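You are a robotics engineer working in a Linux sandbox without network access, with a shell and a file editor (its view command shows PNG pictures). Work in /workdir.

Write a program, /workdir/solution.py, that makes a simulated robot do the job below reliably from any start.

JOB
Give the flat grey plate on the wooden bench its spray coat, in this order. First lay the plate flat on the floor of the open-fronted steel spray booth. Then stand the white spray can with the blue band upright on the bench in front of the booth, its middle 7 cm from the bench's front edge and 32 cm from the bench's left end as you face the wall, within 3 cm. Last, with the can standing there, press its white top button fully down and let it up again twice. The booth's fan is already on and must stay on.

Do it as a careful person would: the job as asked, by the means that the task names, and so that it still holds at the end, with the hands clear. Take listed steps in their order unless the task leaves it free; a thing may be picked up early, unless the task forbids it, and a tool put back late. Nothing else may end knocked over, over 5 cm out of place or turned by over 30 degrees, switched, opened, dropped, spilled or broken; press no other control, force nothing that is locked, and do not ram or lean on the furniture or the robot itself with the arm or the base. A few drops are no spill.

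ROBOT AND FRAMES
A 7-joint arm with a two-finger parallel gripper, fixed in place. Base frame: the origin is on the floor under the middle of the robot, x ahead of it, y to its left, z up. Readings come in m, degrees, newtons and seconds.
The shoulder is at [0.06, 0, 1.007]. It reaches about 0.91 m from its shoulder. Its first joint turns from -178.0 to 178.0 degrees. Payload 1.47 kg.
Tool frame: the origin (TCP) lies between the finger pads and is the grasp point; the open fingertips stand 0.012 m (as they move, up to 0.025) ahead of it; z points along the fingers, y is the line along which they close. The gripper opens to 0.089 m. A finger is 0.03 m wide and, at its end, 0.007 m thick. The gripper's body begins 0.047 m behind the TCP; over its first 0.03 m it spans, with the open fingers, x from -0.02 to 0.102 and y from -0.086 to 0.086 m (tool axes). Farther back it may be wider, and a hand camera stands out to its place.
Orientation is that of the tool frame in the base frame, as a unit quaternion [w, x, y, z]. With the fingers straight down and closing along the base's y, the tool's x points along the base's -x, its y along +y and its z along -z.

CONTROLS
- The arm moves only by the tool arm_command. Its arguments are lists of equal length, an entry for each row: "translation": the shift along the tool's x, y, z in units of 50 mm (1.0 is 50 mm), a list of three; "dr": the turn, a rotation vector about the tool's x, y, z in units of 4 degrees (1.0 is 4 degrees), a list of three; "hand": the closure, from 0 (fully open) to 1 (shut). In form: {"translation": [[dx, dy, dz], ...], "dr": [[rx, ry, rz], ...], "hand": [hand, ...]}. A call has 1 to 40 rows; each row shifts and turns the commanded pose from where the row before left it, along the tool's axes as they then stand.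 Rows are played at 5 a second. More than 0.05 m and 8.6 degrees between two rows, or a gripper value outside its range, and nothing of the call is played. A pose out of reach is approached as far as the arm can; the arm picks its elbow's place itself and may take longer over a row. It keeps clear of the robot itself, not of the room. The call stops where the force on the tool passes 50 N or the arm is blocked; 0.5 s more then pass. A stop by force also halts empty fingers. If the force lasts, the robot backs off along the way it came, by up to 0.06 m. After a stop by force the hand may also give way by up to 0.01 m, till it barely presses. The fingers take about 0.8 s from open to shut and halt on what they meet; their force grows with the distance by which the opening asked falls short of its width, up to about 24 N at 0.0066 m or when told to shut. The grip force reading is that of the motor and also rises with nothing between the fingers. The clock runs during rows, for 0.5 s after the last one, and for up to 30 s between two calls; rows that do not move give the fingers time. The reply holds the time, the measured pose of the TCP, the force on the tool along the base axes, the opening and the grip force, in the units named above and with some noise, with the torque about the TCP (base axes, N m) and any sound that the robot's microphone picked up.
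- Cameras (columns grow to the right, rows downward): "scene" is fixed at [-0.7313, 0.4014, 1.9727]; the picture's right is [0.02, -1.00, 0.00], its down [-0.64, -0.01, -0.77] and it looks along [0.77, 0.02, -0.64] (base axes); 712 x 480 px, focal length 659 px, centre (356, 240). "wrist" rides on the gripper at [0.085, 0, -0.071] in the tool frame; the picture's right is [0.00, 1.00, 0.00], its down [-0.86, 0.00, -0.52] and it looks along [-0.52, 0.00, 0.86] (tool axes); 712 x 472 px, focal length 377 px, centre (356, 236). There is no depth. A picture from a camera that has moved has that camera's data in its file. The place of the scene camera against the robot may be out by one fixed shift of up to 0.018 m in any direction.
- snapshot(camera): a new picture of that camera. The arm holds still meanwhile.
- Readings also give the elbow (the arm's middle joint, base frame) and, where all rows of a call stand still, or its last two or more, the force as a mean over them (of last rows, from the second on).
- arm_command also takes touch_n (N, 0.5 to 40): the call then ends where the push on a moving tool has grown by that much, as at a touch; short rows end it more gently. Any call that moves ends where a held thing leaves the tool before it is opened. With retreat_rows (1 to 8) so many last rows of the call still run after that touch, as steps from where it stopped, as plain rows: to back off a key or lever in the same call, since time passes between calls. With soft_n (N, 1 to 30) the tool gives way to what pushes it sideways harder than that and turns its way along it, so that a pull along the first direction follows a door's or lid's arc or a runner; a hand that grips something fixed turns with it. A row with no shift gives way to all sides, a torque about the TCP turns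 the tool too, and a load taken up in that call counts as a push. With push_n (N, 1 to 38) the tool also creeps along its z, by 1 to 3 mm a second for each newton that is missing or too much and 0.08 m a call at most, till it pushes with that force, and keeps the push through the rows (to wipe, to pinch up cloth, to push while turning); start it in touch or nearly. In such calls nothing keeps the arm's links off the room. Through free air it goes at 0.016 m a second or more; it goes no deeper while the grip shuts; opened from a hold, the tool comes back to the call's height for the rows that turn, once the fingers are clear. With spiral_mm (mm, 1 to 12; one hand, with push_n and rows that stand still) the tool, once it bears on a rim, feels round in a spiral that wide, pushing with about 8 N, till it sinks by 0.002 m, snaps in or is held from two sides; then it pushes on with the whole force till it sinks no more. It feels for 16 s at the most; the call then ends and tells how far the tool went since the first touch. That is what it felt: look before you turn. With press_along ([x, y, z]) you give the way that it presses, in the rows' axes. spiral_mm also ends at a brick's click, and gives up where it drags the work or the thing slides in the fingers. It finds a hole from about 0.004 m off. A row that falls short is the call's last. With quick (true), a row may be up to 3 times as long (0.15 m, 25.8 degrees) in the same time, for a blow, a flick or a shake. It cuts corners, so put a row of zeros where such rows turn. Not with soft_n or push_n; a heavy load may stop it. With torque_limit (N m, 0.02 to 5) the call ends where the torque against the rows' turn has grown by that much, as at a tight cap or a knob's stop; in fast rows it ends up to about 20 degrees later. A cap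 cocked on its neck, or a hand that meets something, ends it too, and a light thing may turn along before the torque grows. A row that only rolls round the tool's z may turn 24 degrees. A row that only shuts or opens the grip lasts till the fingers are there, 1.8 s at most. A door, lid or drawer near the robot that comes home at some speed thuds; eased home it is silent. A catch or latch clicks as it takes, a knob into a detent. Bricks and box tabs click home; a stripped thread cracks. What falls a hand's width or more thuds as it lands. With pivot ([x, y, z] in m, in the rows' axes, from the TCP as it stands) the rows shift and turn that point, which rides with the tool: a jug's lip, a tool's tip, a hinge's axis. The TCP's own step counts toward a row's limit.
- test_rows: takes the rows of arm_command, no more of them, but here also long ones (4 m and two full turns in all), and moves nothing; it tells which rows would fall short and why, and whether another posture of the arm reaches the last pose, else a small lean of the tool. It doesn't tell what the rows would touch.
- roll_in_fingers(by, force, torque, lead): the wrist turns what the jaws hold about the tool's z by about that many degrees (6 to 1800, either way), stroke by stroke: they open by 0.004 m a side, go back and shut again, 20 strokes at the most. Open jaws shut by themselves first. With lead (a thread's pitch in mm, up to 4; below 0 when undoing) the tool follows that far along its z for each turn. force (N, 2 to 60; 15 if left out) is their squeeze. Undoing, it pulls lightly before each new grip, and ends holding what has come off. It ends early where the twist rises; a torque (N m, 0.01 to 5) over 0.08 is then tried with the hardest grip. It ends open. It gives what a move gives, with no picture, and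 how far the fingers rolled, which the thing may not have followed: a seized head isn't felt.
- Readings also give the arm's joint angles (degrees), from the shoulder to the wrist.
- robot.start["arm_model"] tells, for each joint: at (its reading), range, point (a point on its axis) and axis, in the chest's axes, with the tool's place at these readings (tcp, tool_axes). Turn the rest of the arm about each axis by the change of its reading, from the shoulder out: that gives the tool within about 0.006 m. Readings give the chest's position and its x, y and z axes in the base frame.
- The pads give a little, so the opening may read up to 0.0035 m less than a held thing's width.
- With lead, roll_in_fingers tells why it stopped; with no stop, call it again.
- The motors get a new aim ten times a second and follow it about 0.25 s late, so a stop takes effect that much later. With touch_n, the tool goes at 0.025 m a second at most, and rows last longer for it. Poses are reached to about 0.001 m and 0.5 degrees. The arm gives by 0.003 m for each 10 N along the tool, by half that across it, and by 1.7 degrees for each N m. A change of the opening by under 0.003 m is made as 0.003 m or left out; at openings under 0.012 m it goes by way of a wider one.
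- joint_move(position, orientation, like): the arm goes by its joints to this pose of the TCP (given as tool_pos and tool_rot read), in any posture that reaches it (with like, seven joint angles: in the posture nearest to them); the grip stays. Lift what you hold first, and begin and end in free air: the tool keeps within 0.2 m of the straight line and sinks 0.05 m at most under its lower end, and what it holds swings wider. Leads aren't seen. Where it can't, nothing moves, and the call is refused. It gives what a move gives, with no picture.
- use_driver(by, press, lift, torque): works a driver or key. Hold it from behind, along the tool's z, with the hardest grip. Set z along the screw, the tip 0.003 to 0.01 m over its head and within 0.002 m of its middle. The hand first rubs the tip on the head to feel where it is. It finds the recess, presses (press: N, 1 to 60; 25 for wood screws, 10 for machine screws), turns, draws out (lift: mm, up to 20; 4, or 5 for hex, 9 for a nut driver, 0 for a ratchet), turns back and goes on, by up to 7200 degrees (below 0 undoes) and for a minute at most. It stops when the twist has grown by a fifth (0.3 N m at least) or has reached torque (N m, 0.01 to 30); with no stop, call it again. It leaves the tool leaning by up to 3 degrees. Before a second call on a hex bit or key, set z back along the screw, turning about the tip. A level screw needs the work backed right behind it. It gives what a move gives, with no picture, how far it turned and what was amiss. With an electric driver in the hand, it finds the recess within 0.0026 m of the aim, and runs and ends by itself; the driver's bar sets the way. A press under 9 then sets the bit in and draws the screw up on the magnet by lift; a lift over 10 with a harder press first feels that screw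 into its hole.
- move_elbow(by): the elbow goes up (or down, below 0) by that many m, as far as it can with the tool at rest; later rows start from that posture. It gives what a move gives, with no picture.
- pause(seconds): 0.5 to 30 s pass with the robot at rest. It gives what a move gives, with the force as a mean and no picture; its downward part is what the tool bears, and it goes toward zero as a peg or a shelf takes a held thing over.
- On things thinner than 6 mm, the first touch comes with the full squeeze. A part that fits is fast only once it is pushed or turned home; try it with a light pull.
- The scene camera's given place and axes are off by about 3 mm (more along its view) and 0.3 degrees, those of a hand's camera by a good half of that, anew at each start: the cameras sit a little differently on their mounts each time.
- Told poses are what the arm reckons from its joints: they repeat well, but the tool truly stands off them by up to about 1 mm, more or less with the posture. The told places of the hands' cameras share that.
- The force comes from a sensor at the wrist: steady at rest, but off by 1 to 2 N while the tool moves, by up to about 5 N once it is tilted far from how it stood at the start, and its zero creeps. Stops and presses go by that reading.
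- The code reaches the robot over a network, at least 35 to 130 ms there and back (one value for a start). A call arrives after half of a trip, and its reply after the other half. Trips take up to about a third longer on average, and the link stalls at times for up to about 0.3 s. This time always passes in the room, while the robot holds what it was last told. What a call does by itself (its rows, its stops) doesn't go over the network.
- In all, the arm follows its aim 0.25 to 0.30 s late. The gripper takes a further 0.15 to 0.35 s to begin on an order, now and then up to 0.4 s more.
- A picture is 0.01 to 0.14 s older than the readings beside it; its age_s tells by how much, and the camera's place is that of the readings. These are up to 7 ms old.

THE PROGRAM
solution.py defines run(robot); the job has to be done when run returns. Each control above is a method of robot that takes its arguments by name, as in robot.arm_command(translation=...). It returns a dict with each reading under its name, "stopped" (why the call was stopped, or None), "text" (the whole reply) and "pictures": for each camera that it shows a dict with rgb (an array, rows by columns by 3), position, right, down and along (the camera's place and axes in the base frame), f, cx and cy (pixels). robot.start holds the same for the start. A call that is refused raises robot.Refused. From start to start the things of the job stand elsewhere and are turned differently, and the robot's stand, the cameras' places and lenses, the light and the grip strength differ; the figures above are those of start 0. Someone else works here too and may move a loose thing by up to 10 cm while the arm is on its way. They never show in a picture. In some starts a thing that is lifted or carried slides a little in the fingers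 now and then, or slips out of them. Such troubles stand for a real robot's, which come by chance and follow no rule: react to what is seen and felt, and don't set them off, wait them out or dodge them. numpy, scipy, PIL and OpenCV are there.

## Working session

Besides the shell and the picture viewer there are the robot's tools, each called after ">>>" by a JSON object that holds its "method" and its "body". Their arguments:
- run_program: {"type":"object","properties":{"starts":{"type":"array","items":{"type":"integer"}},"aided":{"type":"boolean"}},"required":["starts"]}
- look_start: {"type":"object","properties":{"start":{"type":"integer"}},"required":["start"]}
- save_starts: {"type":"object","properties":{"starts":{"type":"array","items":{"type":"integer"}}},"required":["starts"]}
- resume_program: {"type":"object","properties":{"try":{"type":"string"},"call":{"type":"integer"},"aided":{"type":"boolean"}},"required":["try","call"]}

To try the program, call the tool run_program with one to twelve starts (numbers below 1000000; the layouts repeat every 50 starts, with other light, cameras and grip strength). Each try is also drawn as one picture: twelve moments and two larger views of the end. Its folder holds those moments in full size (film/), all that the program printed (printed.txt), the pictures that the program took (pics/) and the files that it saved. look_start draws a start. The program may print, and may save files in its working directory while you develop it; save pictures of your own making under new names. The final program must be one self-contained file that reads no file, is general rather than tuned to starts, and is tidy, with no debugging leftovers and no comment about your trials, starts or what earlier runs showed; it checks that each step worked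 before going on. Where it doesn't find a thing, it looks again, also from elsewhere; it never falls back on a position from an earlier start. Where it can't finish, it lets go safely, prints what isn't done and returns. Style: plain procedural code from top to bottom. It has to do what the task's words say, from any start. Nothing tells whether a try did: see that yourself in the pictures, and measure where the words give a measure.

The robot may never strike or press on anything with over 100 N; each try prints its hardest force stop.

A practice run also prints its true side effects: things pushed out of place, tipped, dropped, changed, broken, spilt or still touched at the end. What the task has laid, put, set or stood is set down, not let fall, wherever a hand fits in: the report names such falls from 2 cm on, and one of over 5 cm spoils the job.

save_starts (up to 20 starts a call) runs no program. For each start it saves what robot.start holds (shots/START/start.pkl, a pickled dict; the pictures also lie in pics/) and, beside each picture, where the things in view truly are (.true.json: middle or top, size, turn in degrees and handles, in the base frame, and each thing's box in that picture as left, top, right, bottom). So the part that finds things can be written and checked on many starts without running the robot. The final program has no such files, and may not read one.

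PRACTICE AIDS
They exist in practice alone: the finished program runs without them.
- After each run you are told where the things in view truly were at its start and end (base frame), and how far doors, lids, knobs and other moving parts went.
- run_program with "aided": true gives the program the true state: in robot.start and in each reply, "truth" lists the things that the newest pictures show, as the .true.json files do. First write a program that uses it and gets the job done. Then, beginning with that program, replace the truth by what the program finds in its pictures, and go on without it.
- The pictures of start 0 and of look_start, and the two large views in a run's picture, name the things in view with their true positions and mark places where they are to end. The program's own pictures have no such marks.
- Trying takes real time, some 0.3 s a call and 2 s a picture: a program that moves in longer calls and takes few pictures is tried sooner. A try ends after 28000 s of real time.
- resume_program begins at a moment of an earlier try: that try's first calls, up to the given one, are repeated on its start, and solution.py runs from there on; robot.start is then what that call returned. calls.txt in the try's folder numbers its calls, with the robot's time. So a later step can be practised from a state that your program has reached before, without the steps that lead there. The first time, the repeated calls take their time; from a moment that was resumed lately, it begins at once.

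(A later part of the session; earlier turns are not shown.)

View /workdir/pics/c.png

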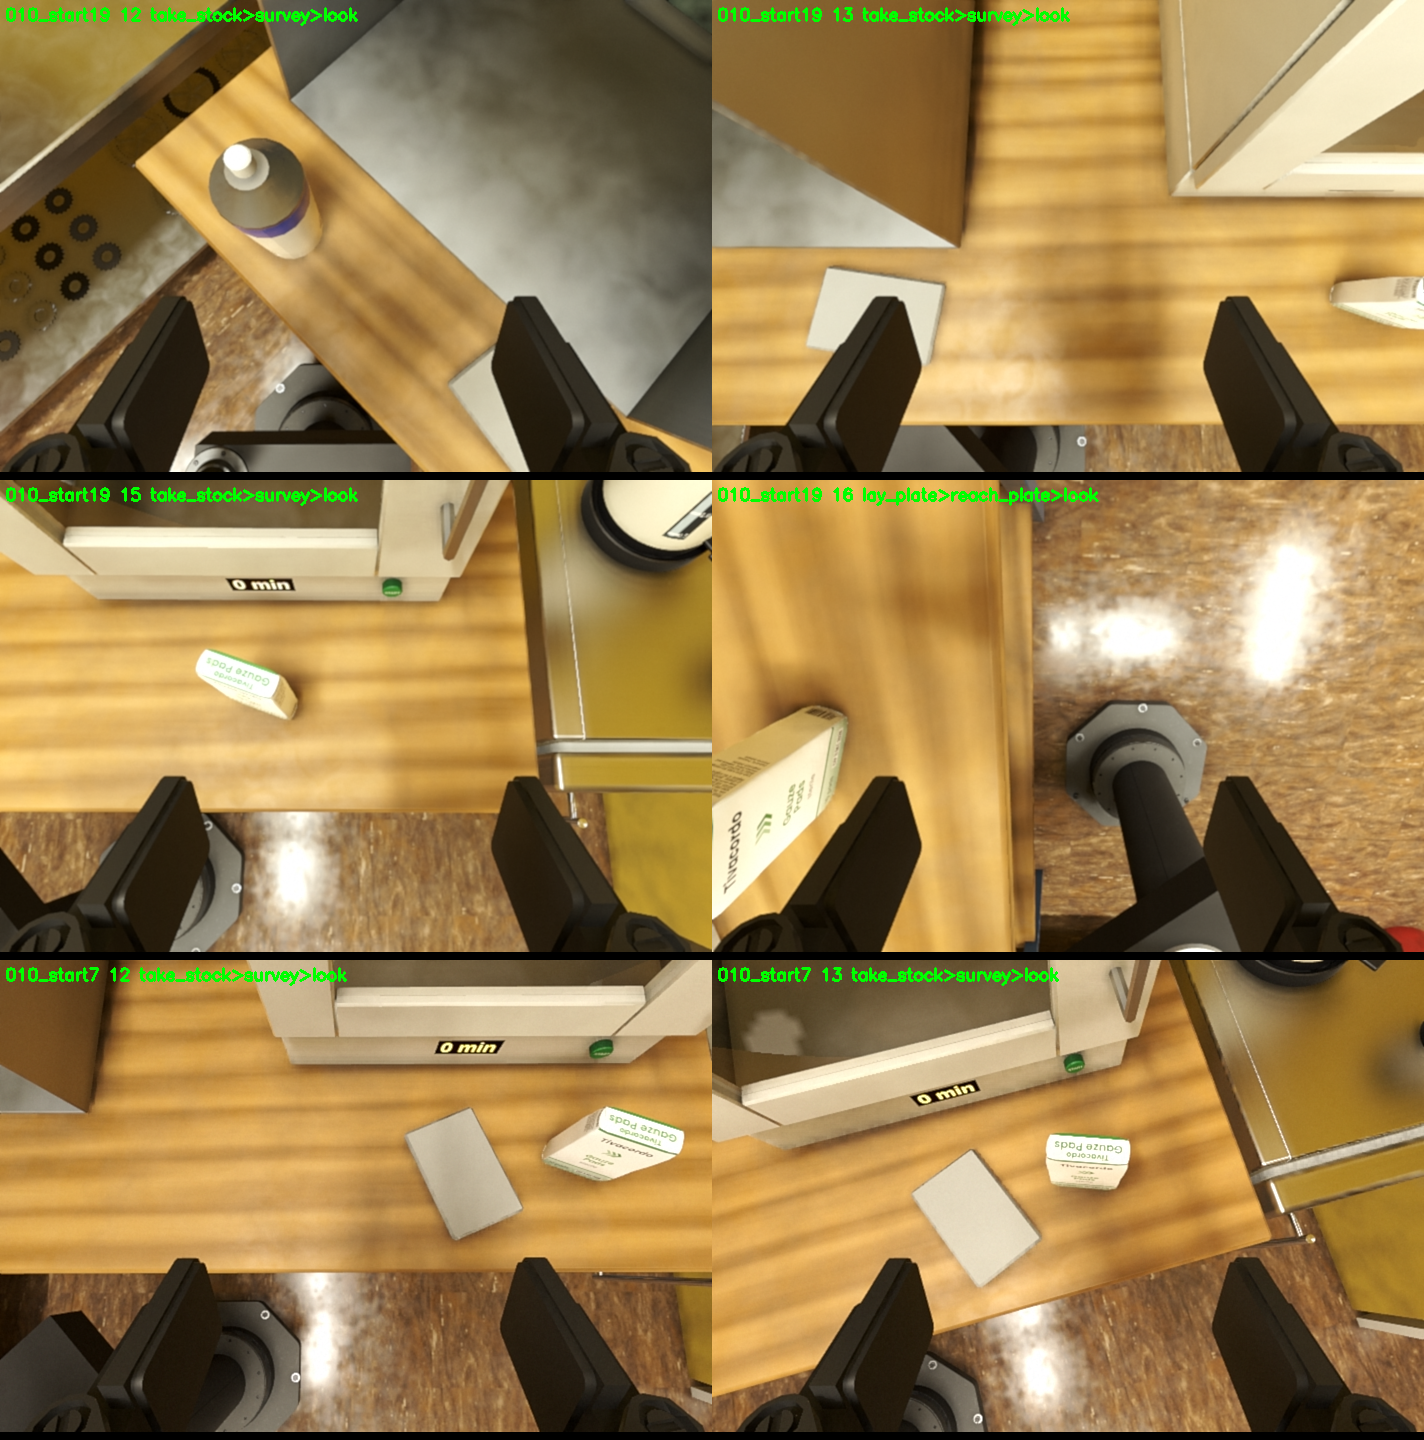

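```bash
cd /workdir/dev; ls; wc -l p*.py dbg.py; cat p1_head.py
```

```text
aid1.py
bak
canov.py
common.py
crop.py
dbg.py
diag.py
emu.py
fake.py
fk.sh
kin0.py
kin1.py
lay.py
lay2.py
lib.py
logs.py
mk.sh
ov.py
p1_head.py
p2_arm.py
p2_old.py
p3_see.py
p4_job.py
sheet.py
sph.py
stats.py
summ.py
t_bench.py
t_can.py
t_clut.py
t_dbg.py
t_fing.py
t_log.py
t_ov.py
t_plate.py
t_plate2.py
t_wood.py
whole.py
x_feat.py
x_jm.py
x_ref.py
xbase.py
  115 p1_head.py
  324 p2_arm.py
  245 p2_old.py
  362 p3_see.py
  344 p4_job.py
   65 dbg.py
 1455 total
"""Give the grey plate its spray coat: plate into the booth, can onto its spot, two presses.

All places are in the bench frame: the origin is the front left corner of the bench top,
u runs along the front edge, v toward the wall, z up. A tool pose is
[u, v, z, yaw, lean]: the fingers close along a level line, the camera side of the
hand faces yaw (degrees from u), and the fingers lean that way by lean degrees.
A station is a pose followed by the seven joint angles that reach it.
"""
from types import SimpleNamespace

import cv2
import numpy as np
from scipy import ndimage
from scipy.optimize import least_squares
from scipy.sparse.csgraph import dijkstra
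from scipy.spatial.transform import Rotation

# The furniture, as boxes (low corner, high corner).
BENCH_HEIGHT = 0.90
BENCH = ((0.0, 0.0, -0.04), (1.30, 0.61, 0.0))
BOOTH = ((0.07, 0.18, 0.0), (0.57, 0.58, 0.394))
CABINET = ((0.80, 0.24, 0.0), (1.22, 0.56, 0.37))
BOOTH_ROOF = ((0.07, 0.18, 0.39), (0.57, 0.58, 0.394))
WALL = ((-1.0, 0.62, 0.0), (1.6, 0.7, 1.0))
BOOTH_FLOOR = 0.004
FURNITURE_EDGES = [
    ((0, 0, -0.002), (1.30, 0, -0.002)), ((0, 0, 0), (0, 0.3, 0)), ((1.30, 0, 0), (1.30, 0.3, 0)),
    ((0.07, 0.18, 0.002), (0.57, 0.18, 0.002)), ((0.07, 0.18, 0), (0.07, 0.18, 0.3)),
    ((0.57, 0.18, 0), (0.57, 0.18, 0.3)), ((0.57, 0.18, 0), (0.57, 0.5, 0)),
    ((0.80, 0.24, 0), (1.22, 0.24, 0)), ((0.80, 0.24, 0), (0.80, 0.5, 0)),
]
# Warmth, yellowness and brightness of each kind of surface: three means, then three spreads.
SURFACE_LOOKS = np.array([
    (0.55, 1.00, 0.45, 0.18, 0.05, 0.20),   # anything else
    (0.63, 1.03, 0.74, 0.06, 0.03, 0.14),   # wood
    (0.22, 1.04, 0.33, 0.12, 0.04, 0.18),   # inside of the booth
    (0.45, 1.04, 0.43, 0.20, 0.05, 0.15),   # outside of the booth
    (0.28, 1.02, 0.72, 0.15, 0.03, 0.22),   # cabinet
    (0.72, 1.13, 0.70, 0.06, 0.04, 0.18),   # wall
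])
FIXTURES = [
    ((-0.02, 0.0, -0.9), (1.32, 0.61, 0.0)),      # bench
    ((0.07, 0.18, 0.0), (0.075, 0.6, 0.4)),       # booth, left wall
    ((0.565, 0.18, 0.0), (0.57, 0.6, 0.4)),       # booth, right wall
    ((0.07, 0.18, 0.388), (0.57, 0.6, 2.0)),      # booth, roof and all above it
    ((0.18, 0.165, 0.39), (0.45, 0.3, 0.5)),      # fan panel
    ((0.36, 0.135, 0.41), (0.44, 0.2, 0.47)),     # fan switch
    ((0.797, 0.218, 0.0), (1.22, 0.6, 2.0)),      # cabinet with its door and button
    ((1.13, 0.14, 0.14), (1.21, 0.3, 0.32)),      # cabinet handle
    ((-1.0, 0.54, -0.9), (2.0, 1.0, 2.0)),        # wall
    ((-1.0, -2.0, -0.9), (-0.06, 1.0, 2.0)),      # neighbours on the left
    ((1.36, -2.0, -0.9), (2.0, 1.0, 2.0)),        # neighbours on the right
]

# The things of the job and where they go.
PLATE_LENGTH, PLATE_WIDTH, PLATE_HEIGHT, PLATE_BEVEL = 0.130, 0.085, 0.008, 0.003
CAN_WEIGHT = 3.7
CAN_RADIUS, BAND_LOW, BAND_HIGH, CAN_SHOULDER = 0.033, 0.124, 0.150, 0.161
NECK_RADIUS, NECK_HEIGHT = 0.014, 0.184
BUTTON_RADIUS, BUTTON_TOP, BUTTON_TRAVEL = 0.008, 0.204, 0.004
PLATE_SPOT = np.array([0.33, 0.355])
CAN_SPOT = np.array([0.32, 0.07])
PLATE_ZONE = np.array([(0.18, 0.26), (0.46, 0.46)])
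PARKING_PLACES = np.array([(0.09, 0.085), (0.19, 0.075), (0.685, 0.27), (0.95, 0.08)])
SURVEY_STOPS = np.array([(0.28, 0.08), (0.685, 0.19), (0.88, 0.08), (1.1, 0.1)])
CLUTTER_HEIGHT = 0.105
CARRY_HEIGHT = 0.017
PLATE_LOOK_HEIGHT = 0.035
TRIES = 10

# The arm: each link's offset and twist, how readings become angles, and the joints' ranges.
LINK_OFFSETS = np.array([(0, 0, 0), (0, 0, 0), (0, -0.293, 0), (0.0525, 0, 0),
                         (0.0775, -0.3425, 0), (0, 0, 0), (0.076, 0.097, 0)])
LINK_TWISTS = Rotation.from_euler("x", [[0], [-90], [90], [90], [90], [90], [-90]], degrees=True).as_matrix()
JOINT_SIGNS = np.array([1, 1, 1, -1, 1, 1, 1])
JOINT_ZEROS = np.array([0, 0, 0, 180, 0, 0, 0])
JOINT_LOW = np.array([-168, -95, -168, 30, -168, 15, -168])
JOINT_HIGH = np.array([168, 95, 168, 166, 168, 165, 168])
FLANGE_TO_TCP = 0.15
SHOULDER_AHEAD = 0.06
MAST = [((-0.10, 0.17, 0.7), (-0.10, 0.17, 1.5), 0.025)]
MAST += [((-0.07, y, 1.51), (-0.07, y, 1.51), 0.052) for y in (0.115, 0.17, 0.225)]
OPEN_GAP, TIP_OPEN, TIP_SHUT = 0.0888, 0.012, 0.025
OPEN, PLATE_CLOSURE, CAN_CLOSURE, SHUT = 0.0, 0.15, 0.40, 1.0
WIDE_DETOURS = (-0.12, -0.32, 0.0, -60, -25), (0.12, 0.08, 0.25, 60, 15)
NARROW_DETOURS = (-0.05, -0.06, -0.03, -20, -12), (0.05, 0.04, 0.04, 20, 12)

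# Balls that cover the arm from the elbow on: link (7 is the tool), middle, radius.
ARM_BALLS = [
    (2, (0.0525, 0, 0), 0.06), (3, (0, 0, 0.06), 0.062), (3, (0.06, -0.06, 0.045), 0.058),
    (3, (0.0775, -0.13, 0), 0.055), (4, (0, 0, -0.16), 0.052), (4, (0, -0.03, -0.11), 0.048),
    (4, (0, -0.05, -0.055), 0.042), (4, (0, -0.05, 0), 0.048), (5, (0, 0, 0), 0.052),
    (5, (0.04, 0, 0), 0.054), (5, (0.076, 0, 0), 0.05), (5, (0.076, 0.05, 0), 0.046),
    (7, (0, 0, -0.16), 0.05), (7, (0, 0, -0.12), 0.042), (7, (0, 0.025, -0.08), 0.032),
    (7, (0, -0.025, -0.08), 0.032), (7, (0, 0.064, -0.055), 0.022), (7, (0, -0.064, -0.055), 0.022),
    (7, (0.087, 0, -0.078), 0.026), (7, (0.06, 0, -0.11), 0.018), (7, (-0.042, 0, -0.10), 0.024),
]
FINGER_BALLS = [(7, (0, 0.047, -0.003), 0.017), (7, (0, -0.047, -0.003), 0.017)]

# The hand camera in the tool frame, the open fingers' inner edges, and the pixels that a finger hides.
CAMERA_PLACE = np.array([0.085, 0, -0.071])
CAMERA_AXES = np.array([(0, 1, 0), (-0.856, 0, -0.517), (-0.517, 0, 0.856)])
FINGER_EDGES = [((0.012, 0.0444, 0.010), (-0.010, 0.0444, 0.010)),
                ((-0.0137, 0.0444, 0.004), (-0.0137, 0.0444, -0.014)),
                ((0.016, 0.047, 0.009), (0.016, 0.051, 0.009))]
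FINGER_OUTLINE = np.array([(152, 54), (192, 54), (285, 185), (356, 210), (356, 240), (150, 240), (128, 135)])

cell = SimpleNamespace()
rng = np.random.default_rng(0)


class Trouble(Exception):
    """A step did not work out."""
```

```bash
cd /workdir/dev; cat p3_see.py
```

```text
# ---------------------------------------------------------------- pictures

def make_view(picture, on_hand):
    """A smoothed picture with its camera, and a mask of what the fingers leave free."""
    image = cv2.GaussianBlur(np.asarray(picture["rgb"], np.float32), (0, 0), 0.9)
    free = np.pad(np.ones(np.array(image.shape[:2]) - 6, np.float32), 3)
    if on_hand:
        for side in (-1, 1):
            cv2.fillPoly(free, [np.int32(FINGER_OUTLINE * (side, 1) + (picture["cx"], picture["cy"]))], 0)
    return SimpleNamespace(image=image, free=free, on_hand=on_hand, f=picture["f"],
                           centre=np.array([picture["cx"], picture["cy"]]) - 0.5,
                           place=np.array(picture["position"]),
                           axes=np.array([picture["right"], picture["down"], picture["along"]]))


def look(camera="wrist"):
    return make_view(cell.robot.snapshot(camera=camera)["pictures"][camera], camera == "wrist")


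def eye(view):
    return to_bench(view.place + view.on_hand * cell.camera_shift @ view.axes)


def project(view, points):
    local = (points - eye(view)) @ (view.axes @ cell.axes).T
    return view.centre + view.f * local[..., :2] / np.maximum(local[..., 2:], 1e-4)


def sample(image, pixels):
    """The image at a table of pixels; zero outside it."""
    return cv2.remap(image, np.float32(pixels.clip(-99, 9999)), None, cv2.INTER_LINEAR)


def warmth(colours):
    """0 for grey, about 0.6 for wood, below 0 for blue."""
    return 1 - (colours[..., 2] + 4) / (colours[..., 0] + 4)


def box_entry(start, ray, box):
    """How far along the rays they enter a box (infinite where they miss), and through which axis."""
    ray = np.where(np.abs(ray) < 1e-6, 1e-6, ray)
    ends = [[(corner[k] - start[..., k]) / ray[..., k] for corner in box] for k in range(3)]
    near = [np.minimum(*pair) for pair in ends]
    enter = np.maximum(np.maximum(near[0], near[1]), near[2])
    leave = np.minimum(np.minimum(np.maximum(*ends[0]), np.maximum(*ends[1])), np.maximum(*ends[2]))
    return np.where((enter < leave) & (enter > 0), enter, np.inf), near[1] == enter


def in_sight(view, points):
    """Which of a table of points show in the view, past the fingers, the booth's walls and the cabinet."""
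    seen = sample(view.free, project(view, points)) > 0.99
    for box in (*FIXTURES[1:3], BOOTH_ROOF, CABINET):
        seen &= box_entry(eye(view), points - eye(view), box)[0] > 0.97
    return seen


def fit_outline(outline, guess, views, reaches, slack, tint=0):
    """Pull an outline onto the edges in the views.

    outline(values, view) gives points, their tangents and which of them show. reaches are the
    search widths in pixels, slack is how far each value may stray at small cost, and tint
    gives edges of colour that much more weight than edges of brightness.
    Returns the values, the share of the shown points that lie on an edge, and how many show.
    """
    guess, values = np.array(guess, float), np.array(guess, float)

    def misfit(trial):
        parts = [((project(view, outline(trial, view)[0][used]) - edges) * normals).sum(1)
                 for view, used, edges, normals in matches]
        return np.concatenate(parts + [(trial - guess) / slack])

    for reach in reaches:
        matches, shown_count = [], 0
        for view in views:
            points, tangents, shown = outline(values, view)
            pixels = project(view, points)
            normals = (project(view, points + 1e-3 * tangents) - pixels)[:, ::-1] * (1, -1)
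            normals /= np.linalg.norm(normals, axis=1, keepdims=True) + 1e-9
            steps = np.arange(-reach - 2, reach + 3)
            lines = pixels[:, None] + steps[:, None] * normals[:, None]
            strips = sum(sample(view.image, lines + k * normals[:, None, ::-1] * (1, -1)) for k in (-2, 0, 2))
            strips = np.log(strips / 3 + 20)
            strips += tint * (strips - strips.mean(2, keepdims=True))
            slope = np.linalg.norm(strips[:, 2:] - strips[:, :-2], axis=2)
            peak = 1 + (slope[:, 1:-1] * (1 - 0.4 * (steps[2:-2] / reach) ** 2)).argmax(1)
            left, top, right = (slope[np.arange(len(peak)), peak + k] for k in (-1, 0, 1))
            offset = steps[peak + 1] + (0.5 * (right - left) / np.maximum(2 * top - left - right, 1e-6)).clip(-1, 1)
            used = shown & (top > 0.05) & (top >= left) & (top >= right)
            matches.append((view, used, (pixels + offset[:, None] * normals)[used], normals[used]))
            shown_count += shown.sum()
        values = least_squares(misfit, values, x_scale=slack, loss="cauchy", f_scale=max(1, reach / 6)).x
    on_edge = np.sum(np.abs(misfit(values)[:-len(values)]) < 2)
    return values, on_edge / max(shown_count, 1), shown_count


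def line_points(lines, spacing):
    """Points along straight lines, and their tangents."""
    points, tangents = [], []
    for first, last in np.array(lines, float):
        length = np.linalg.norm(last - first)
        count = int(round(length / spacing))
        points.append(first + np.outer((np.arange(count) + 0.5) / count, last - first))
        tangents.append(np.tile((last - first) / length, (count, 1)))
    return np.vstack(points), np.vstack(tangents)


def peaks(scores, places, count, apart):
    """The indices of the best scores that lie apart from each other."""
    scores, found = scores.copy(), []
    for _ in range(count):
        found.append(scores.argmax())
        scores[np.linalg.norm(places - places[found[-1]], axis=1) < apart] = -np.inf
    return found


# ---------------------------------------------------------------- finding the bench

def surface_odds(view, spacing):
    """Rays through a grid of pixels, and the log odds that each shows each kind of surface."""
    rows, columns = np.nonzero(view.free[spacing // 2::spacing, spacing // 2::spacing])
    pixels = np.stack([columns, rows], 1) * spacing + spacing // 2
    colours = cv2.blur(view.image, (5, 5))[pixels[:, 1], pixels[:, 0]]
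    warm = warmth(colours)
    looks = np.stack([warm, (colours[:, 1] + 4) / (colours[:, 0] + 4) + 0.45 * warm, colours[:, 0] / 255], 1)
    means, spreads = SURFACE_LOOKS[:, None, :3], SURFACE_LOOKS[:, None, 3:]
    density = np.exp(-0.5 * (((looks - means) / spreads) ** 2).sum(2)) / spreads.prod(2)
    rays = np.c_[(pixels - view.centre) / view.f, np.ones(len(pixels))] @ view.axes
    return rays, np.log(density + 15)


def bench_scores(samples, yaw, shoulders):
    """How well the colours agree with the bench at one yaw, for many places of the shoulder beside it."""
    axes = Rotation.from_euler("z", yaw, degrees=True).as_matrix()
    foot = np.array(cell.reading["chest position"]) * (1, 1, 0) + (SHOULDER_AHEAD, 0, BENCH_HEIGHT)
    scores = np.zeros(len(shoulders))
    for view, (rays, odds) in samples:
        start, rays = np.float32(shoulders + (view.place - foot) @ axes)[:, None], np.float32(rays @ axes)
        nearest = np.full((len(shoulders), len(rays)), np.inf, np.float32)
        gain = np.broadcast_to(odds[0], nearest.shape)
        for box, front, rest in ((BENCH, 1, 1), (BOOTH, 2, 3), (CABINET, 4, 4), (WALL, 5, 5)):
            distance, by_front = box_entry(start, rays, box)
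            gain = np.where(distance < nearest, np.where(by_front, odds[front], odds[rest]), gain)
            nearest = np.minimum(nearest, distance)
        scores += gain.mean(1)
    return [(score, yaw, place, foot - axes @ place) for score, place in zip(scores, shoulders)]


def guess_bench(views):
    """Search all places and turns of the bench for the one that explains the views' colours best."""
    samples = [(view, surface_odds(view, 28)) for view in views]
    places = np.mgrid[0:1.3:0.05, -0.65:-0.1:0.05, 0:1].reshape(3, -1).T
    tops = [max(bench_scores(samples, yaw, places), key=lambda top: top[0]) for yaw in range(0, 360, 6)]
    samples = [(view, surface_odds(view, 12)) for view in views]
    around = np.mgrid[-2:3, -2:3, 0:1].reshape(3, -1).T
    tops = sorted(tops, key=lambda top: -top[0])[:3]
    for step, turn in ((0.025, 3), (0.012, 1.5), (0.006, 0.7)):
        tops = [max((top for k in range(-2, 3) for top in bench_scores(samples, yaw + k * turn, place + step * around)),
                    key=lambda top: top[0]) for _, yaw, place, _ in tops]
    _, yaw, _, corner = max(tops, key=lambda top: top[0])
    set_bench(corner, yaw)


def fit_bench(views):
    """Refine the bench frame on the edges of the bench, the booth and the cabinet; say if they fit."""
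    points, tangents = line_points(FURNITURE_EDGES, 0.012)
    shown = {id(view): in_sight(view, points[None])[0] for view in views}

    def outline(values, view):
        turn = Rotation.from_euler("z", values[2], degrees=True).as_matrix()
        return points @ turn.T + (values[0], values[1], 0), tangents, shown[id(view)]

    (du, dv, turn), share, count = fit_outline(outline, (0, 0, 0), views, (16, 10, 6, 4), np.array([0.03, 0.03, 3]))
    set_bench(cell.origin + cell.axes @ (du, dv, 0), cell.yaw + turn)
    return share > 0.5 and count > 50


def calibrate_camera(views):
    """Find how the hand camera sits on its mount from where the open fingers show."""
    points, tangents = line_points([np.array(line) * (1, side, 1) for line in FINGER_EDGES for side in (-1, 1)], 0.002)

    def outline(values, view):
        to_room = view.axes @ cell.axes
        local = (points - CAMERA_PLACE) @ CAMERA_AXES.T - values
        return eye(view) + local @ to_room, tangents @ CAMERA_AXES.T @ to_room, np.ones(len(points), bool)

    shift, share, _ = fit_outline(outline, (0, 0, 0), views, (18, 8, 4), np.full(3, 0.003))
    if share > 0.5:
        cell.camera_shift = shift
    return share > 0.5


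# ---------------------------------------------------------------- finding the things

def can_outline(foot, view):
    """The rims of the button, the neck, the shoulder and the band, and the can's two flanks."""
    toward = eye(view) - foot
    angles = np.arctan2(toward[1], toward[0]) + np.radians(np.arange(0, 360, 10))
    rings = [(BUTTON_TOP - 0.001, BUTTON_RADIUS), (NECK_HEIGHT, NECK_RADIUS),
             (CAN_SHOULDER, CAN_RADIUS), (BAND_LOW, CAN_RADIUS)]
    flank = np.arccos(min(1.0, CAN_RADIUS / np.hypot(*toward[:2])))
    spots = [(height, radius, angle) for height, radius in rings for angle in angles]
    spots += [(height, CAN_RADIUS, angles[0] + side * flank) for height in np.arange(0.02, 0.15, 0.01) for side in (-1, 1)]
    height, radius, angle = np.array(spots).T
    points = np.stack([radius * np.cos(angle), radius * np.sin(angle), height], 1)
    tangents = np.stack([-np.sin(angle), np.cos(angle), 0 * angle], 1)
    on_flank = np.arange(len(spots)) >= len(rings) * len(angles)
    tangents[on_flank] = (0, 0, 1)
    shown = sample(view.free, project(view, foot + points)[None])[0] > 0.99
    shown &= (height > CAN_SHOULDER - 0.002) | (np.hypot(*toward[:2]) > 2 * CAN_RADIUS)
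    for level, width in rings[:3] + [(0.194, BUTTON_RADIUS), (0.1725, 0.0235)]:
        crossing = points + (toward - points) * ((level - height) / (toward[2] - height))[:, None]
        shown &= (level <= height) | (np.hypot(*crossing[:, :2].T) > width - 0.0003)
    return foot + points, tangents, shown


def can_ring(view, feet, height, radius, angles):
    """The colours on a ring round each of many supposed cans, at angles from the side that faces the camera."""
    angles = np.arctan2(*(eye(view) - feet)[:, 1::-1].T)[:, None] + np.radians(angles)
    ring = np.stack([radius * np.cos(angles), radius * np.sin(angles), np.full(angles.shape, height)], 2)
    return sample(view.image, project(view, feet[:, None] + ring))


def band_scores(view, feet):
    """How well a blue band of the right height shows over each foot."""
    heights = (BAND_LOW - 0.012, BAND_LOW + 0.005, BAND_HIGH - 0.005, BAND_HIGH + 0.01)
    colours = np.array([can_ring(view, feet, height, CAN_RADIUS, np.arange(-60, 61, 15)) for height in heights])
    return (-1, 1, 1, -1) @ (colours[..., 2] > 1.15 * colours[..., :2].max(3) + 4).mean(2)


def neck_scores(view, feet, margin):
    """How well a white neck on a darker shoulder shows over each foot."""
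    around = np.arange(0, 360, 20)
    white = np.minimum(can_ring(view, feet, BUTTON_TOP, 0.003, around),
                       can_ring(view, feet, NECK_HEIGHT, NECK_RADIUS - margin, around))
    dark = can_ring(view, feet, NECK_HEIGHT - margin, NECK_RADIUS + margin, around)
    return np.log((white[..., 2] + 30) / (dark[..., 2] + 30)).mean(1)


def can_fits(view, expected):
    """Good fits for the middle of the upright can's foot. It shows by its blue band or its white top."""
    feet = np.mgrid[0:1.3:0.005, -0.03:0.42:0.005, 0.004:1].reshape(3, -1).T
    feet = feet[in_sight(view, (feet + (0, 0, NECK_HEIGHT))[:, None])[:, 0]]
    if not len(feet):
        return []
    band, neck = band_scores(view, feet), neck_scores(view, feet, 0.004)
    guesses = [feet[k] for k in peaks(band, feet, 2, 0.03) if band[k] > 0.5]
    for k in peaks(neck, feet, 4 * view.on_hand, 0.02):
        nearby = feet[k] + 0.001 * np.mgrid[-6:7, -6:7, 0:1].reshape(3, -1).T
        guesses.append(nearby[neck_scores(view, nearby, 0.0015).argmax()])
    if expected is not None:
        guesses.append(np.r_[expected[:2], 0.004])
    fits = []
    for foot in guesses:
        reach = int(np.clip(0.005 * view.f / np.linalg.norm(eye(view) - foot - (0, 0, NECK_HEIGHT)), 4, 12))
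        slack = np.array([0.01, 0.01, 0.003 if view.on_hand else 0.0002])
        fits.append(fit_outline(can_outline, foot, [view], (reach, reach // 2 + 2, 4), slack))
    return [fit for fit in fits if fit[1] > 0.55 and fit[2] > 50 and -0.012 < fit[0][2] < 0.025]


def floor_under(point):
    inside = BOOTH[0][0] < point[0] < BOOTH[1][0] and point[1] > BOOTH[0][1] - 0.02
    return BOOTH_FLOOR if inside else 0.0


def plate_bounds(plate):
    """The least and the greatest u and v of the plate."""
    reach = np.abs(heading(plate[3])) * PLATE_LENGTH / 2 + np.abs(heading(plate[3] + 90)) * PLATE_WIDTH / 2
    return plate[:2] - reach[:2], plate[:2] + reach[:2]


def against_booth_wall(plate):
    """Whether an outline runs along a wall inside the booth, where the floor's own edges pass for a plate's."""
    low, high = plate_bounds(plate)
    return floor_under(plate) and min(low[0] - BOOTH[0][0], BOOTH[1][0] - high[0]) < 0.02


def plate_outline(plate, view):
    """The four bevelled sides of the plate [u, v, z, yaw], each where it stands out farthest in the view."""
    axes = np.array([heading(plate[3]), heading(plate[3] + 90), (0, 0, 1)])
    corners = np.array([(1, 1, 0), (-1, 1, 0), (-1, -1, 0), (1, -1, 0)]) * (PLATE_LENGTH / 2, PLATE_WIDTH / 2, 0)
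    points, tangents = line_points(list(zip(corners, np.roll(corners, -1, 0))), 0.005)
    points, tangents = plate[:3] + points @ axes, tangents @ axes
    inward = np.cross((0, 0, 1), tangents)
    insets = np.array([1, 0, 0, 1]) * PLATE_BEVEL
    heights = np.array([0, PLATE_BEVEL, PLATE_HEIGHT - PLATE_BEVEL, PLATE_HEIGHT])
    toward = eye(view) - points
    outermost = (((toward * inward).sum(1, keepdims=True) - insets) / (toward[:, 2:] - heights)).argmax(1)
    points += insets[outermost, None] * inward + heights[outermost, None] * (0, 0, 1)
    return points, tangents, sample(view.free, project(view, points)[None])[0] > 0.99


def fit_plate(view, guess):
    reach = int(np.clip(0.005 * view.f / np.linalg.norm(eye(view) - guess[:3]), 4, 24))
    slack = np.array([0.01, 0.01, 0.001 if view.on_hand else 0.0002, 5])
    return fit_outline(plate_outline, guess, [view], (reach, reach // 2 + 2, 4), slack, tint=2)


def plate_fits(view, expected):
    """Good fits for the flat plate as [u, v, z, yaw]: a grey rectangle of its size with four sharp sides."""
    step, middle = 0.0025, np.array([0.65, 0.25, PLATE_HEIGHT / 2])
    points = middle + step * np.stack(np.meshgrid(np.arange(-270, 270), np.arange(-130, 130), [0]), -1)[:, :, 0]
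    colours, seen = sample(view.image, project(view, points)), np.float32(in_sight(view, points))
    grey = np.float32(np.interp(warmth(colours), (-0.3, -0.1, 0.4, 0.6), (0, 1, 1, 0.2)) * (colours[..., 0] > 25))
    top_view = np.dstack([np.log(colours + 20), seen, grey])
    length, width = round(PLATE_LENGTH / step), round(PLATE_WIDTH / step)
    if not seen.any():
        return []
    found = []
    for yaw in range(0, 180, 5):
        turn = np.array([heading(yaw)[:2], heading(yaw + 90)[:2]])
        cells = np.argwhere(seen)[::7, ::-1] @ turn.T
        first, size = cells.min(0) - length // 2, np.int32(np.ptp(cells, axis=0)) + length
        turned = cv2.warpAffine(top_view, np.c_[turn, -first], tuple(size.tolist()))
        sides = []
        for axis, span, half in ((0, length, width // 2), (1, width, length // 2)):
            before, after = np.roll(turned, 1, axis), np.roll(turned, -1, axis)
            jump = (after - before)[..., :3] * (before[..., 3:4] * after[..., 3:4] > 0.99)
            jump = np.linalg.norm(cv2.blur(jump, (span // 2, 1) if axis == 0 else (1, span // 2)), axis=2)
            jump = np.sqrt(np.minimum(jump, 0.5))
            sides += [np.roll(jump, (a * half, b * span // 4), (axis, 1 - axis)) for a in (-1, 1) for b in (-1, 1)]
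        score = np.mean(sides, 0) * cv2.blur(turned[..., 4] * turned[..., 3], (length - 4, width - 4))
        row, column = np.unravel_index(score.argmax(), score.shape)
        place = points[0, 0, :2] + step * (first + (column, row)) @ turn
        found.append((score.max(), *place, 0.0, yaw))
    found = np.array(found)
    guesses = [found[k, 1:] for k in peaks(found[:, 0], found[:, 1:] * (1, 1, 0, 0.002), 3, 0.02)]
    guesses += [] if expected is None else [expected]
    fits = [fit_plate(view, np.r_[guess[:2], floor_under(guess), guess[3]]) for guess in guesses]
    return [(plate, share, count) for plate, share, count in fits
            if share > 0.6 and count > 50 and abs(plate[2] - floor_under(plate)) < 0.009 and not against_booth_wall(plate)]


def find(fits_in, views, expected=None):
    """The place of the best fit in any of the views, or None."""
    fits = [fit for view in views for fit in fits_in(view, expected)]
    return max(fits, key=lambda fit: fit[1] * fit[2])[0] if fits else None


def find_clutter(views, belongs):
    """Low walls that cover whatever stands on the open bench, except where belongs(points) holds.

    Something stands at a place if no view shows bare wood through the air above it.
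    """
    feet = np.stack(np.meshgrid(np.arange(0.01, 1.27, 0.006), np.arange(0.01, 0.45, 0.006), [0]), -1)[:, :, 0]
    free = belongs(feet)
    for low, high in (BOOTH, FIXTURES[6]):
        free |= (feet[..., 0] > low[0] - 0.02) & (feet[..., 0] < high[0] + 0.02) & (feet[..., 1] > low[1] - 0.01)
    shown = [in_sight(view, feet) for view in views]
    wood = np.median(np.concatenate([warmth(sample(view.image, project(view, feet)))[seen & ~free]
                                     for view, seen in zip(views, shown)]))
    covered = np.zeros(free.shape, int)
    for view in views:
        for height in (0.03, 0.06, 0.09):
            points = feet + (0, 0, height)
            seen, wooden = in_sight(view, points), warmth(sample(view.image, project(view, points))) > 0.68 * wood
            free |= seen & wooden
            covered += seen
    standing = ndimage.binary_opening(~free & (covered >= 3) & np.any(shown, 0), np.ones((2, 2)))
    rows = ndimage.find_objects(ndimage.label(standing, [[0, 0, 0], [1, 1, 1], [0, 0, 0]])[0])
    return [(feet[row][0, 0], feet[row][0, -1] + (0, 0, CLUTTER_HEIGHT - 0.006), 0.006) for row in rows]
```

```bash
cd /workdir/dev; cat p4_job.py
```

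```text
# ---------------------------------------------------------------- looking round

def apart(first, second):
    return np.linalg.norm(first[:2] - second[:2])


def obstacles():
    """The loose things that the empty hand has to keep off; until the can is found, it may stand anywhere."""
    if cell.can is None:
        return [(BENCH[0], (*BENCH[1][:2], BUTTON_TOP + PLATE_HEIGHT), 0.0)]
    return cell.clutter + [(cell.can, cell.can + (0, 0, 0.175), CAN_RADIUS)]


def survey(point):
    """Look down on a point of the bench from above everything that stands on it."""
    ways = np.array([(back, yaw, lean) for back in (0.04, 0.09, 0.16, 0.28) for yaw in range(45, 136, 15) for lean in (28, 42)])
    poses = [(*(point[:2] - back * heading(yaw)[:2]), 0.3, yaw, lean) for back, yaw, lean in ways]
    travel(poses, np.abs(ways - (0.07, 90, 42)) @ (8, 0.015, 0.02), obstacles())
    return look()


def seek(fits_in, expected, name):
    """Look for a thing from here, from above where it should be, from along the bench, and with the scene camera."""
    found = find(fits_in, [look()], expected)
    for point in [expected] + sorted(SURVEY_STOPS, key=lambda stop: apart(stop, expected)):
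        if found is None:
            found = find(fits_in, [survey(point)], expected)
    if found is None:
        found = find(fits_in, [look("scene")], expected)
    if found is None:
        raise Trouble(f"the {name} is nowhere to be seen")
    return found


def find_bench():
    """Find the bench from where the hand stands; if need be, draw it in and turn its camera. Return the views."""
    scene, views = look("scene"), [look()]
    turn = 60 * np.sign(cell.reading["joint angles"][6])
    for _ in range(3):
        guess_bench([scene] + views)
        if fit_bench(views):
            return scene, views
        pose = tool_pose()
        pose[:2] = (cell.shoulder + 0.24 * heading(bearing(pose)))[:2]
        play([pose, pose + (0, 0, 0, turn, 0)], 0.03, 6)
        views.append(look())
    raise Trouble("the bench is nowhere to be seen")


def get_bearings():
    """Find the bench, sharpen it from above, and note the can and what else stands about."""
    scene, first_views = find_bench()
    views = [survey(stop) for stop in SURVEY_STOPS]
    if not (calibrate_camera(first_views + views) and fit_bench(first_views + views)):
        raise Trouble("the bench does not look as expected")
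    can = find(can_fits, views)
    if can is None:
        glimpse = find(can_fits, first_views + [scene])
        can = seek(can_fits, SURVEY_STOPS[0] + (0.2, 0) if glimpse is None else glimpse, "can")
    cell.can = can
    cell.clutter = find_clutter(views, lambda points: np.linalg.norm(points[..., :2] - can[:2], axis=-1) < 0.125)


def take_stock(plate_place):
    """With the can taken off, find the plate near its place and note anew what stands round it."""
    views = [survey(stop) for stop in SURVEY_STOPS]
    can, plate = find(can_fits, views, cell.can), find(plate_fits, views)
    cell.can = cell.can if can is None else can
    cell.plate = seek(plate_fits, np.r_[plate_place[:3], 0], "plate") if plate is None else plate

    def belongs(points):
        local = (points - cell.plate[:3]) @ np.array([heading(cell.plate[3]), heading(cell.plate[3] + 90)]).T
        on_plate = (np.abs(local) < (PLATE_LENGTH / 2 + 0.012, PLATE_WIDTH / 2 + 0.012)).all(-1)
        return on_plate | (np.linalg.norm(points[..., :2] - cell.can[:2], axis=-1) < 0.1)

    cell.clutter = find_clutter(views, belongs)


# ---------------------------------------------------------------- carrying

def holds(width):
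    return abs(cell.reading["finger_gap"] - width) < 0.004


def lift(width, rise):
    """Lift what is gripped; say whether the fingers hold something of that width throughout."""
    return holds(width) and not play([shifted(tool_pose(), up=rise)], 0.004, 4) and holds(width)


def carry(route):
    """Carry the load low over the bench in short steps; say whether it got there without a slip or a touch."""
    gap, usual = cell.reading["finger_gap"], resting_force()
    for station in route:
        if not hop(station) or abs(cell.reading["finger_gap"] - gap) > 0.002:
            return False
        if np.linalg.norm(cell.reading["wrist_force"] - usual) > 2 and np.linalg.norm(resting_force() - usual) > 2:
            return False
        usual += 0.2 * (cell.reading["wrist_force"] - usual)
    return True


def set_down():
    """Lower the hand until what it holds is borne from below, and open."""
    if cell.reading["finger_gap"] > OPEN_GAP * (1 - cell.hand) + 0.004:
        play([shifted(tool_pose(), up=-CARRY_HEIGHT - 0.01)], 0.002, 4, touch_n=3)
    set_hand(OPEN)


# ---------------------------------------------------------------- the can

def can_grip(foot, yaw, lean):
    """The slanted grip on the can's band, with the top passing between the palm and the camera."""
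    return shifted(np.r_[foot[:2], np.clip(foot[2], 0, CARRY_HEIGHT) + 0.132, yaw, lean], along=-0.009)


def backed_off(grip):
    """The pose behind a grip on the can from which the fingers clear its top."""
    return shifted(grip, along=-0.105 / np.cos(np.radians(grip[4])))


def reach_can():
    """Bring the open fingers round the can; say whether it stood still meanwhile."""
    turns = np.arange(-120, 121, 15)
    grips = np.array([can_grip(cell.can, bearing(cell.can) + turn, lean) for lean in (35, 48) for turn in turns])
    dislikes = 0.003 * np.abs(grips[:, 3] - bearing(cell.can)) + 0.03 * grips[:, 4]
    over = travel([backed_off(grip) for grip in grips], dislikes, obstacles(), (grips, cell.clutter))
    for back, allowed in ((0.07, 0.02), (0.0, 0.005)):
        seen = find(can_fits, [look()], cell.can)
        if seen is None or apart(seen, cell.can) > allowed:
            play([over], 0.015, 4)
            cell.can = seek(can_fits, cell.can, "can")
            return False
        cell.can = seen
        if not slide_to(shifted(can_grip(cell.can, *over[3:]), along=-back), cell.clutter):
            play([over], 0.015, 4)
            return False
    return True


def under_held_can():
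    return np.r_[shifted(tool_pose(), along=0.009)[:2], 0]


def route_with_can(spots, keep_off):
    """A level route for the lifted can to one of the spots, the earlier ones preferred."""
    place, axes = tool_frame()
    load = [(7, (under_held_can() + (0, 0, height) - place) @ axes, CAN_RADIUS) for height in (0.045, 0.1, 0.16)]
    turns = np.arange(-120, 121, 15)
    poses = np.array([can_grip(np.r_[spot, 0], bearing(spot) + turn, tool_pose()[4]) for spot in spots for turn in turns])
    then = [backed_off(pose) for pose in poses], cell.clutter
    poses[:, 2] = place[2]
    return plan_route(poses, 1.5 * np.repeat(range(len(spots)), len(turns)), cell.clutter + keep_off, load, then)


def carry_can(spots, keep_off):
    """Grip the can and carry it. If it slides down it is lifted once more, so as not to be left on the plate's edge."""
    unloaded, rise = resting_force()[2], CARRY_HEIGHT - np.clip(cell.can[2], 0, PLATE_HEIGHT)
    set_hand(CAN_CLOSURE)
    for _ in range(2):
        if not lift(2 * CAN_RADIUS, rise):
            return
        if unloaded - resting_force()[2] > 0.6 * CAN_WEIGHT and carry(route_with_can(spots, keep_off)):
            return


def move_can(spots, tolerance, keep_off=()):
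    """Stand the can on one of the spots, taking it anew until it is seen to stand there."""
    for tries_left in range(TRIES, -1, -1):
        if min(apart(cell.can, spot) for spot in spots) < tolerance:
            return
        if not (tries_left and reach_can()):
            continue
        carry_can(spots, list(keep_off))
        set_down()
        cell.can = under_held_can()
        play([backed_off(tool_pose())], 0.015, 4)
        cell.can = seek(can_fits, cell.can, "can")
    raise Trouble("the can could not be brought to its place")


def park_can():
    """Take the can well away from the plate and its way into the booth, without passing over its own spot."""
    spots = [spot for spot in PARKING_PLACES if apart(spot, cell.can) > 0.27 and (spot[0] < 0.8 or cell.can[0] < spot[0])]
    own_spot = [(np.r_[CAN_SPOT, 0], np.r_[CAN_SPOT, 0.05], 0.005)] if apart(cell.can, CAN_SPOT) > 0.05 else []
    move_can(spots, 0.05, own_spot)


# ---------------------------------------------------------------- the plate

def plate_grip(plate, yaw, lean, offset):
    """The grip across the plate's width, offset along it, with the fingertips on the ground.

    yaw only picks one of the ways round.
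    """
    yaw += wrap(plate[3] - yaw, 180)
    tips = TIP_OPEN * np.cos(np.radians(lean)) + 0.014 * abs(np.sin(np.radians(lean)))
    middle = plate[:3] + offset * heading(yaw)
    return np.r_[middle[:2], floor_under(middle) + tips, yaw, lean]


def booth_task(lean, offset):
    """What the planner needs to bring the plate, held with that lean and offset, over its spot."""
    yaws = bearing(PLATE_SPOT) + np.arange(-165, 166, 15)
    lows = np.array([plate_grip(np.r_[PLATE_SPOT, 0, yaw], yaw, lean, offset) for yaw in yaws])
    load = [(7, (along - offset, aside, 0) @ tool_axes((0, 0, 0, 0, lean)), 0.012)
            for along in (-0.055, 0, 0.055) for aside in (-0.033, 0.033)]
    then = lows + (0, 0, PLATE_LOOK_HEIGHT, 0, 0), obstacles()
    return lows + (0, 0, CARRY_HEIGHT - BOOTH_FLOOR, 0, 0), np.zeros(len(lows)), obstacles(), load, then


def reach_plate():
    """Bring the open fingers down on both sides of the plate; return the grip's lean and offset, or None."""
    leans = {lean: min(goals_at(*booth_task(lean, 0))[1], default=np.inf) + 0.08 * abs(lean) for lean in (0, 10, -10, 20, -20)}
    ways = [(bearing(cell.plate) + turn, lean, offset) for turn in (0, 180, -180) for lean in leans
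            for offset in (0, 0.018, -0.018, 0.035, -0.035)]
    grips = np.array([plate_grip(cell.plate, *way) for way in ways])
    overs = grips + (0, 0, PLATE_LOOK_HEIGHT if floor_under(cell.plate) else 0.13, 0, 0)
    over = travel(overs, [leans[lean] + 40 * abs(offset) for _, lean, offset in ways], obstacles(), (grips, obstacles()))
    hold = ways[np.linalg.norm(overs - over, axis=1).argmin()][1:]
    for _ in range(4):
        seen = find(plate_fits, [look()], cell.plate)
        if seen is None or apart(seen, cell.plate) > 0.02 or abs(wrap(seen[3] - cell.plate[3], 180)) > 8:
            play([over], 0.015, 4)
            cell.plate = seek(plate_fits, cell.plate, "plate")
            return None
        cell.plate, grip = seen, plate_grip(seen, over[3], *hold)
        off = tool_pose() - grip
        if abs(off[:3] @ heading(grip[3] + 90)) < 0.0015 and abs(off[3]) < 1.5 and np.linalg.norm(off[:3]) < 0.025:
            play([shifted(grip, up=-0.005)], 0.002, 4, touch_n=3)
            if tool_pose()[2] < grip[2] + 0.0035:
                play([shifted(tool_pose(), up=0.002)], 0.002, 4)
                return hold
        if not slide_to(shifted(grip, up=0.018), obstacles()):
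            break
    play([over], 0.015, 4)
    return None


def plate_is_laid():
    """Whether the whole plate lies well inside the booth."""
    low, high = plate_bounds(cell.plate)
    return (low > PLATE_ZONE[0]).all() and (high < PLATE_ZONE[1]).all()


def lay_plate():
    """Lay the plate on the booth's floor, taking it anew until it is seen to lie there."""
    for tries_left in range(TRIES, -1, -1):
        if plate_is_laid():
            return
        hold = tries_left and reach_plate()
        if not hold:
            continue
        set_hand(PLATE_CLOSURE)
        if lift(PLATE_WIDTH, CARRY_HEIGHT - floor_under(tool_pose())):
            carry(plan_route(*booth_task(*hold)))
        set_down()
        play([shifted(tool_pose(), up=PLATE_LOOK_HEIGHT)], 0.006, 4)
        cell.plate = seek(plate_fits, tool_pose(), "plate")
    raise Trouble("the plate could not be brought into the booth")


# ---------------------------------------------------------------- the button

def hover_over_button():
    """Hold the fingers straight over the button of the can, once that is seen to stand on its spot."""
    for _ in range(TRIES):
        move_can([CAN_SPOT], 0.015)
        yaws = bearing(cell.can) + np.arange(-120, 121, 15)
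        lows = np.array([(*cell.can[:2], BUTTON_TOP + TIP_SHUT - 0.01, yaw, 0) for yaw in yaws])
        over = travel(lows + (0, 0, 0.05, 0, 0), np.zeros(len(lows)), obstacles(), (lows, []))
        cell.can = seek(can_fits, cell.can, "can")
        if apart(cell.can, tool_pose()) < 0.006 and apart(cell.can, CAN_SPOT) < 0.02:
            return np.r_[cell.can[:2], over[2:]]
    raise Trouble("the can does not stay on its spot")


def push_button(over):
    """Push the button down step by step until it sinks no more, and let it up; say if it went all the way."""
    top = BUTTON_TOP + TIP_SHUT
    above = np.r_[over[:2], top + 0.004, over[3:]]
    for _ in range(2):
        play([above], 0.01, 4)
    unloaded, depths = resting_force()[2], [top - tool_pose()[2]] * 2
    for _ in range(18):
        cell.reading = cell.robot.arm_command(translation=[[0, 0, 0.05], [0, 0, 0], [0, 0, 0]],
                                              dr=[[0, 0, 0]] * 3, hand=[SHUT] * 3)
        depths.append(top - tool_pose()[2])
        push = cell.reading["wrist_force"][2] - unloaded
        down = 0.7 * BUTTON_TRAVEL < depths[-1] < 2.5 * BUTTON_TRAVEL and push > 12
        if down and depths[-1] - depths[-3] < 0.0004:
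            break
        if push > 41 or depths[-1] > 2.5 * BUTTON_TRAVEL or cell.reading["stopped"]:
            break
    play([shifted(tool_pose(), up=0.0025 * len(depths))], 0.005, 4)
    return down


def spray():
    """Press the button fully down and let it up again, twice."""
    presses = 0
    for _ in range(4):
        over = hover_over_button()
        set_hand(SHUT)
        while presses < 2 and push_button(over):
            presses += 1
        play([over], 0.01, 4)
        set_hand(OPEN)
        if presses == 2:
            return
    raise Trouble(f"the button went fully down {presses} times only")


# ---------------------------------------------------------------- the job

def let_go():
    """Set down whatever is held and draw the hand back."""
    if cell.hand in (PLATE_CLOSURE, CAN_CLOSURE):
        set_down()
    if hasattr(cell, "origin"):
        slide_to(shifted(tool_pose(), along=-0.08), [])


def run(robot):
    cell.robot, cell.reading, cell.hand = robot, robot.start, OPEN
    cell.camera_shift, cell.can, cell.clutter, cell.refused = np.zeros(3), None, [], []
    to_do = ["lay the plate in the booth", "stand the can on its spot", "press the button twice"]
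    try:
        get_bearings()
        plate_place = cell.can
        park_can()
        take_stock(plate_place)
        lay_plate()
        to_do.pop(0)
        move_can([CAN_SPOT], 0.015)
        to_do.pop(0)
        spray()
        to_do.pop(0)
        cell.can = seek(can_fits, cell.can, "can")
        move_can([CAN_SPOT], 0.022)
        survey(SURVEY_STOPS[1] - (0, 0.1))
        print("Done: the plate lies in the booth, the can stands on its spot, and its button was pressed twice.")
    except (Trouble, robot.Refused) as trouble:
        let_go()
        print(f"Stopped because {trouble}. Not done: {'; '.join(to_do) or 'the final check'}.")
```

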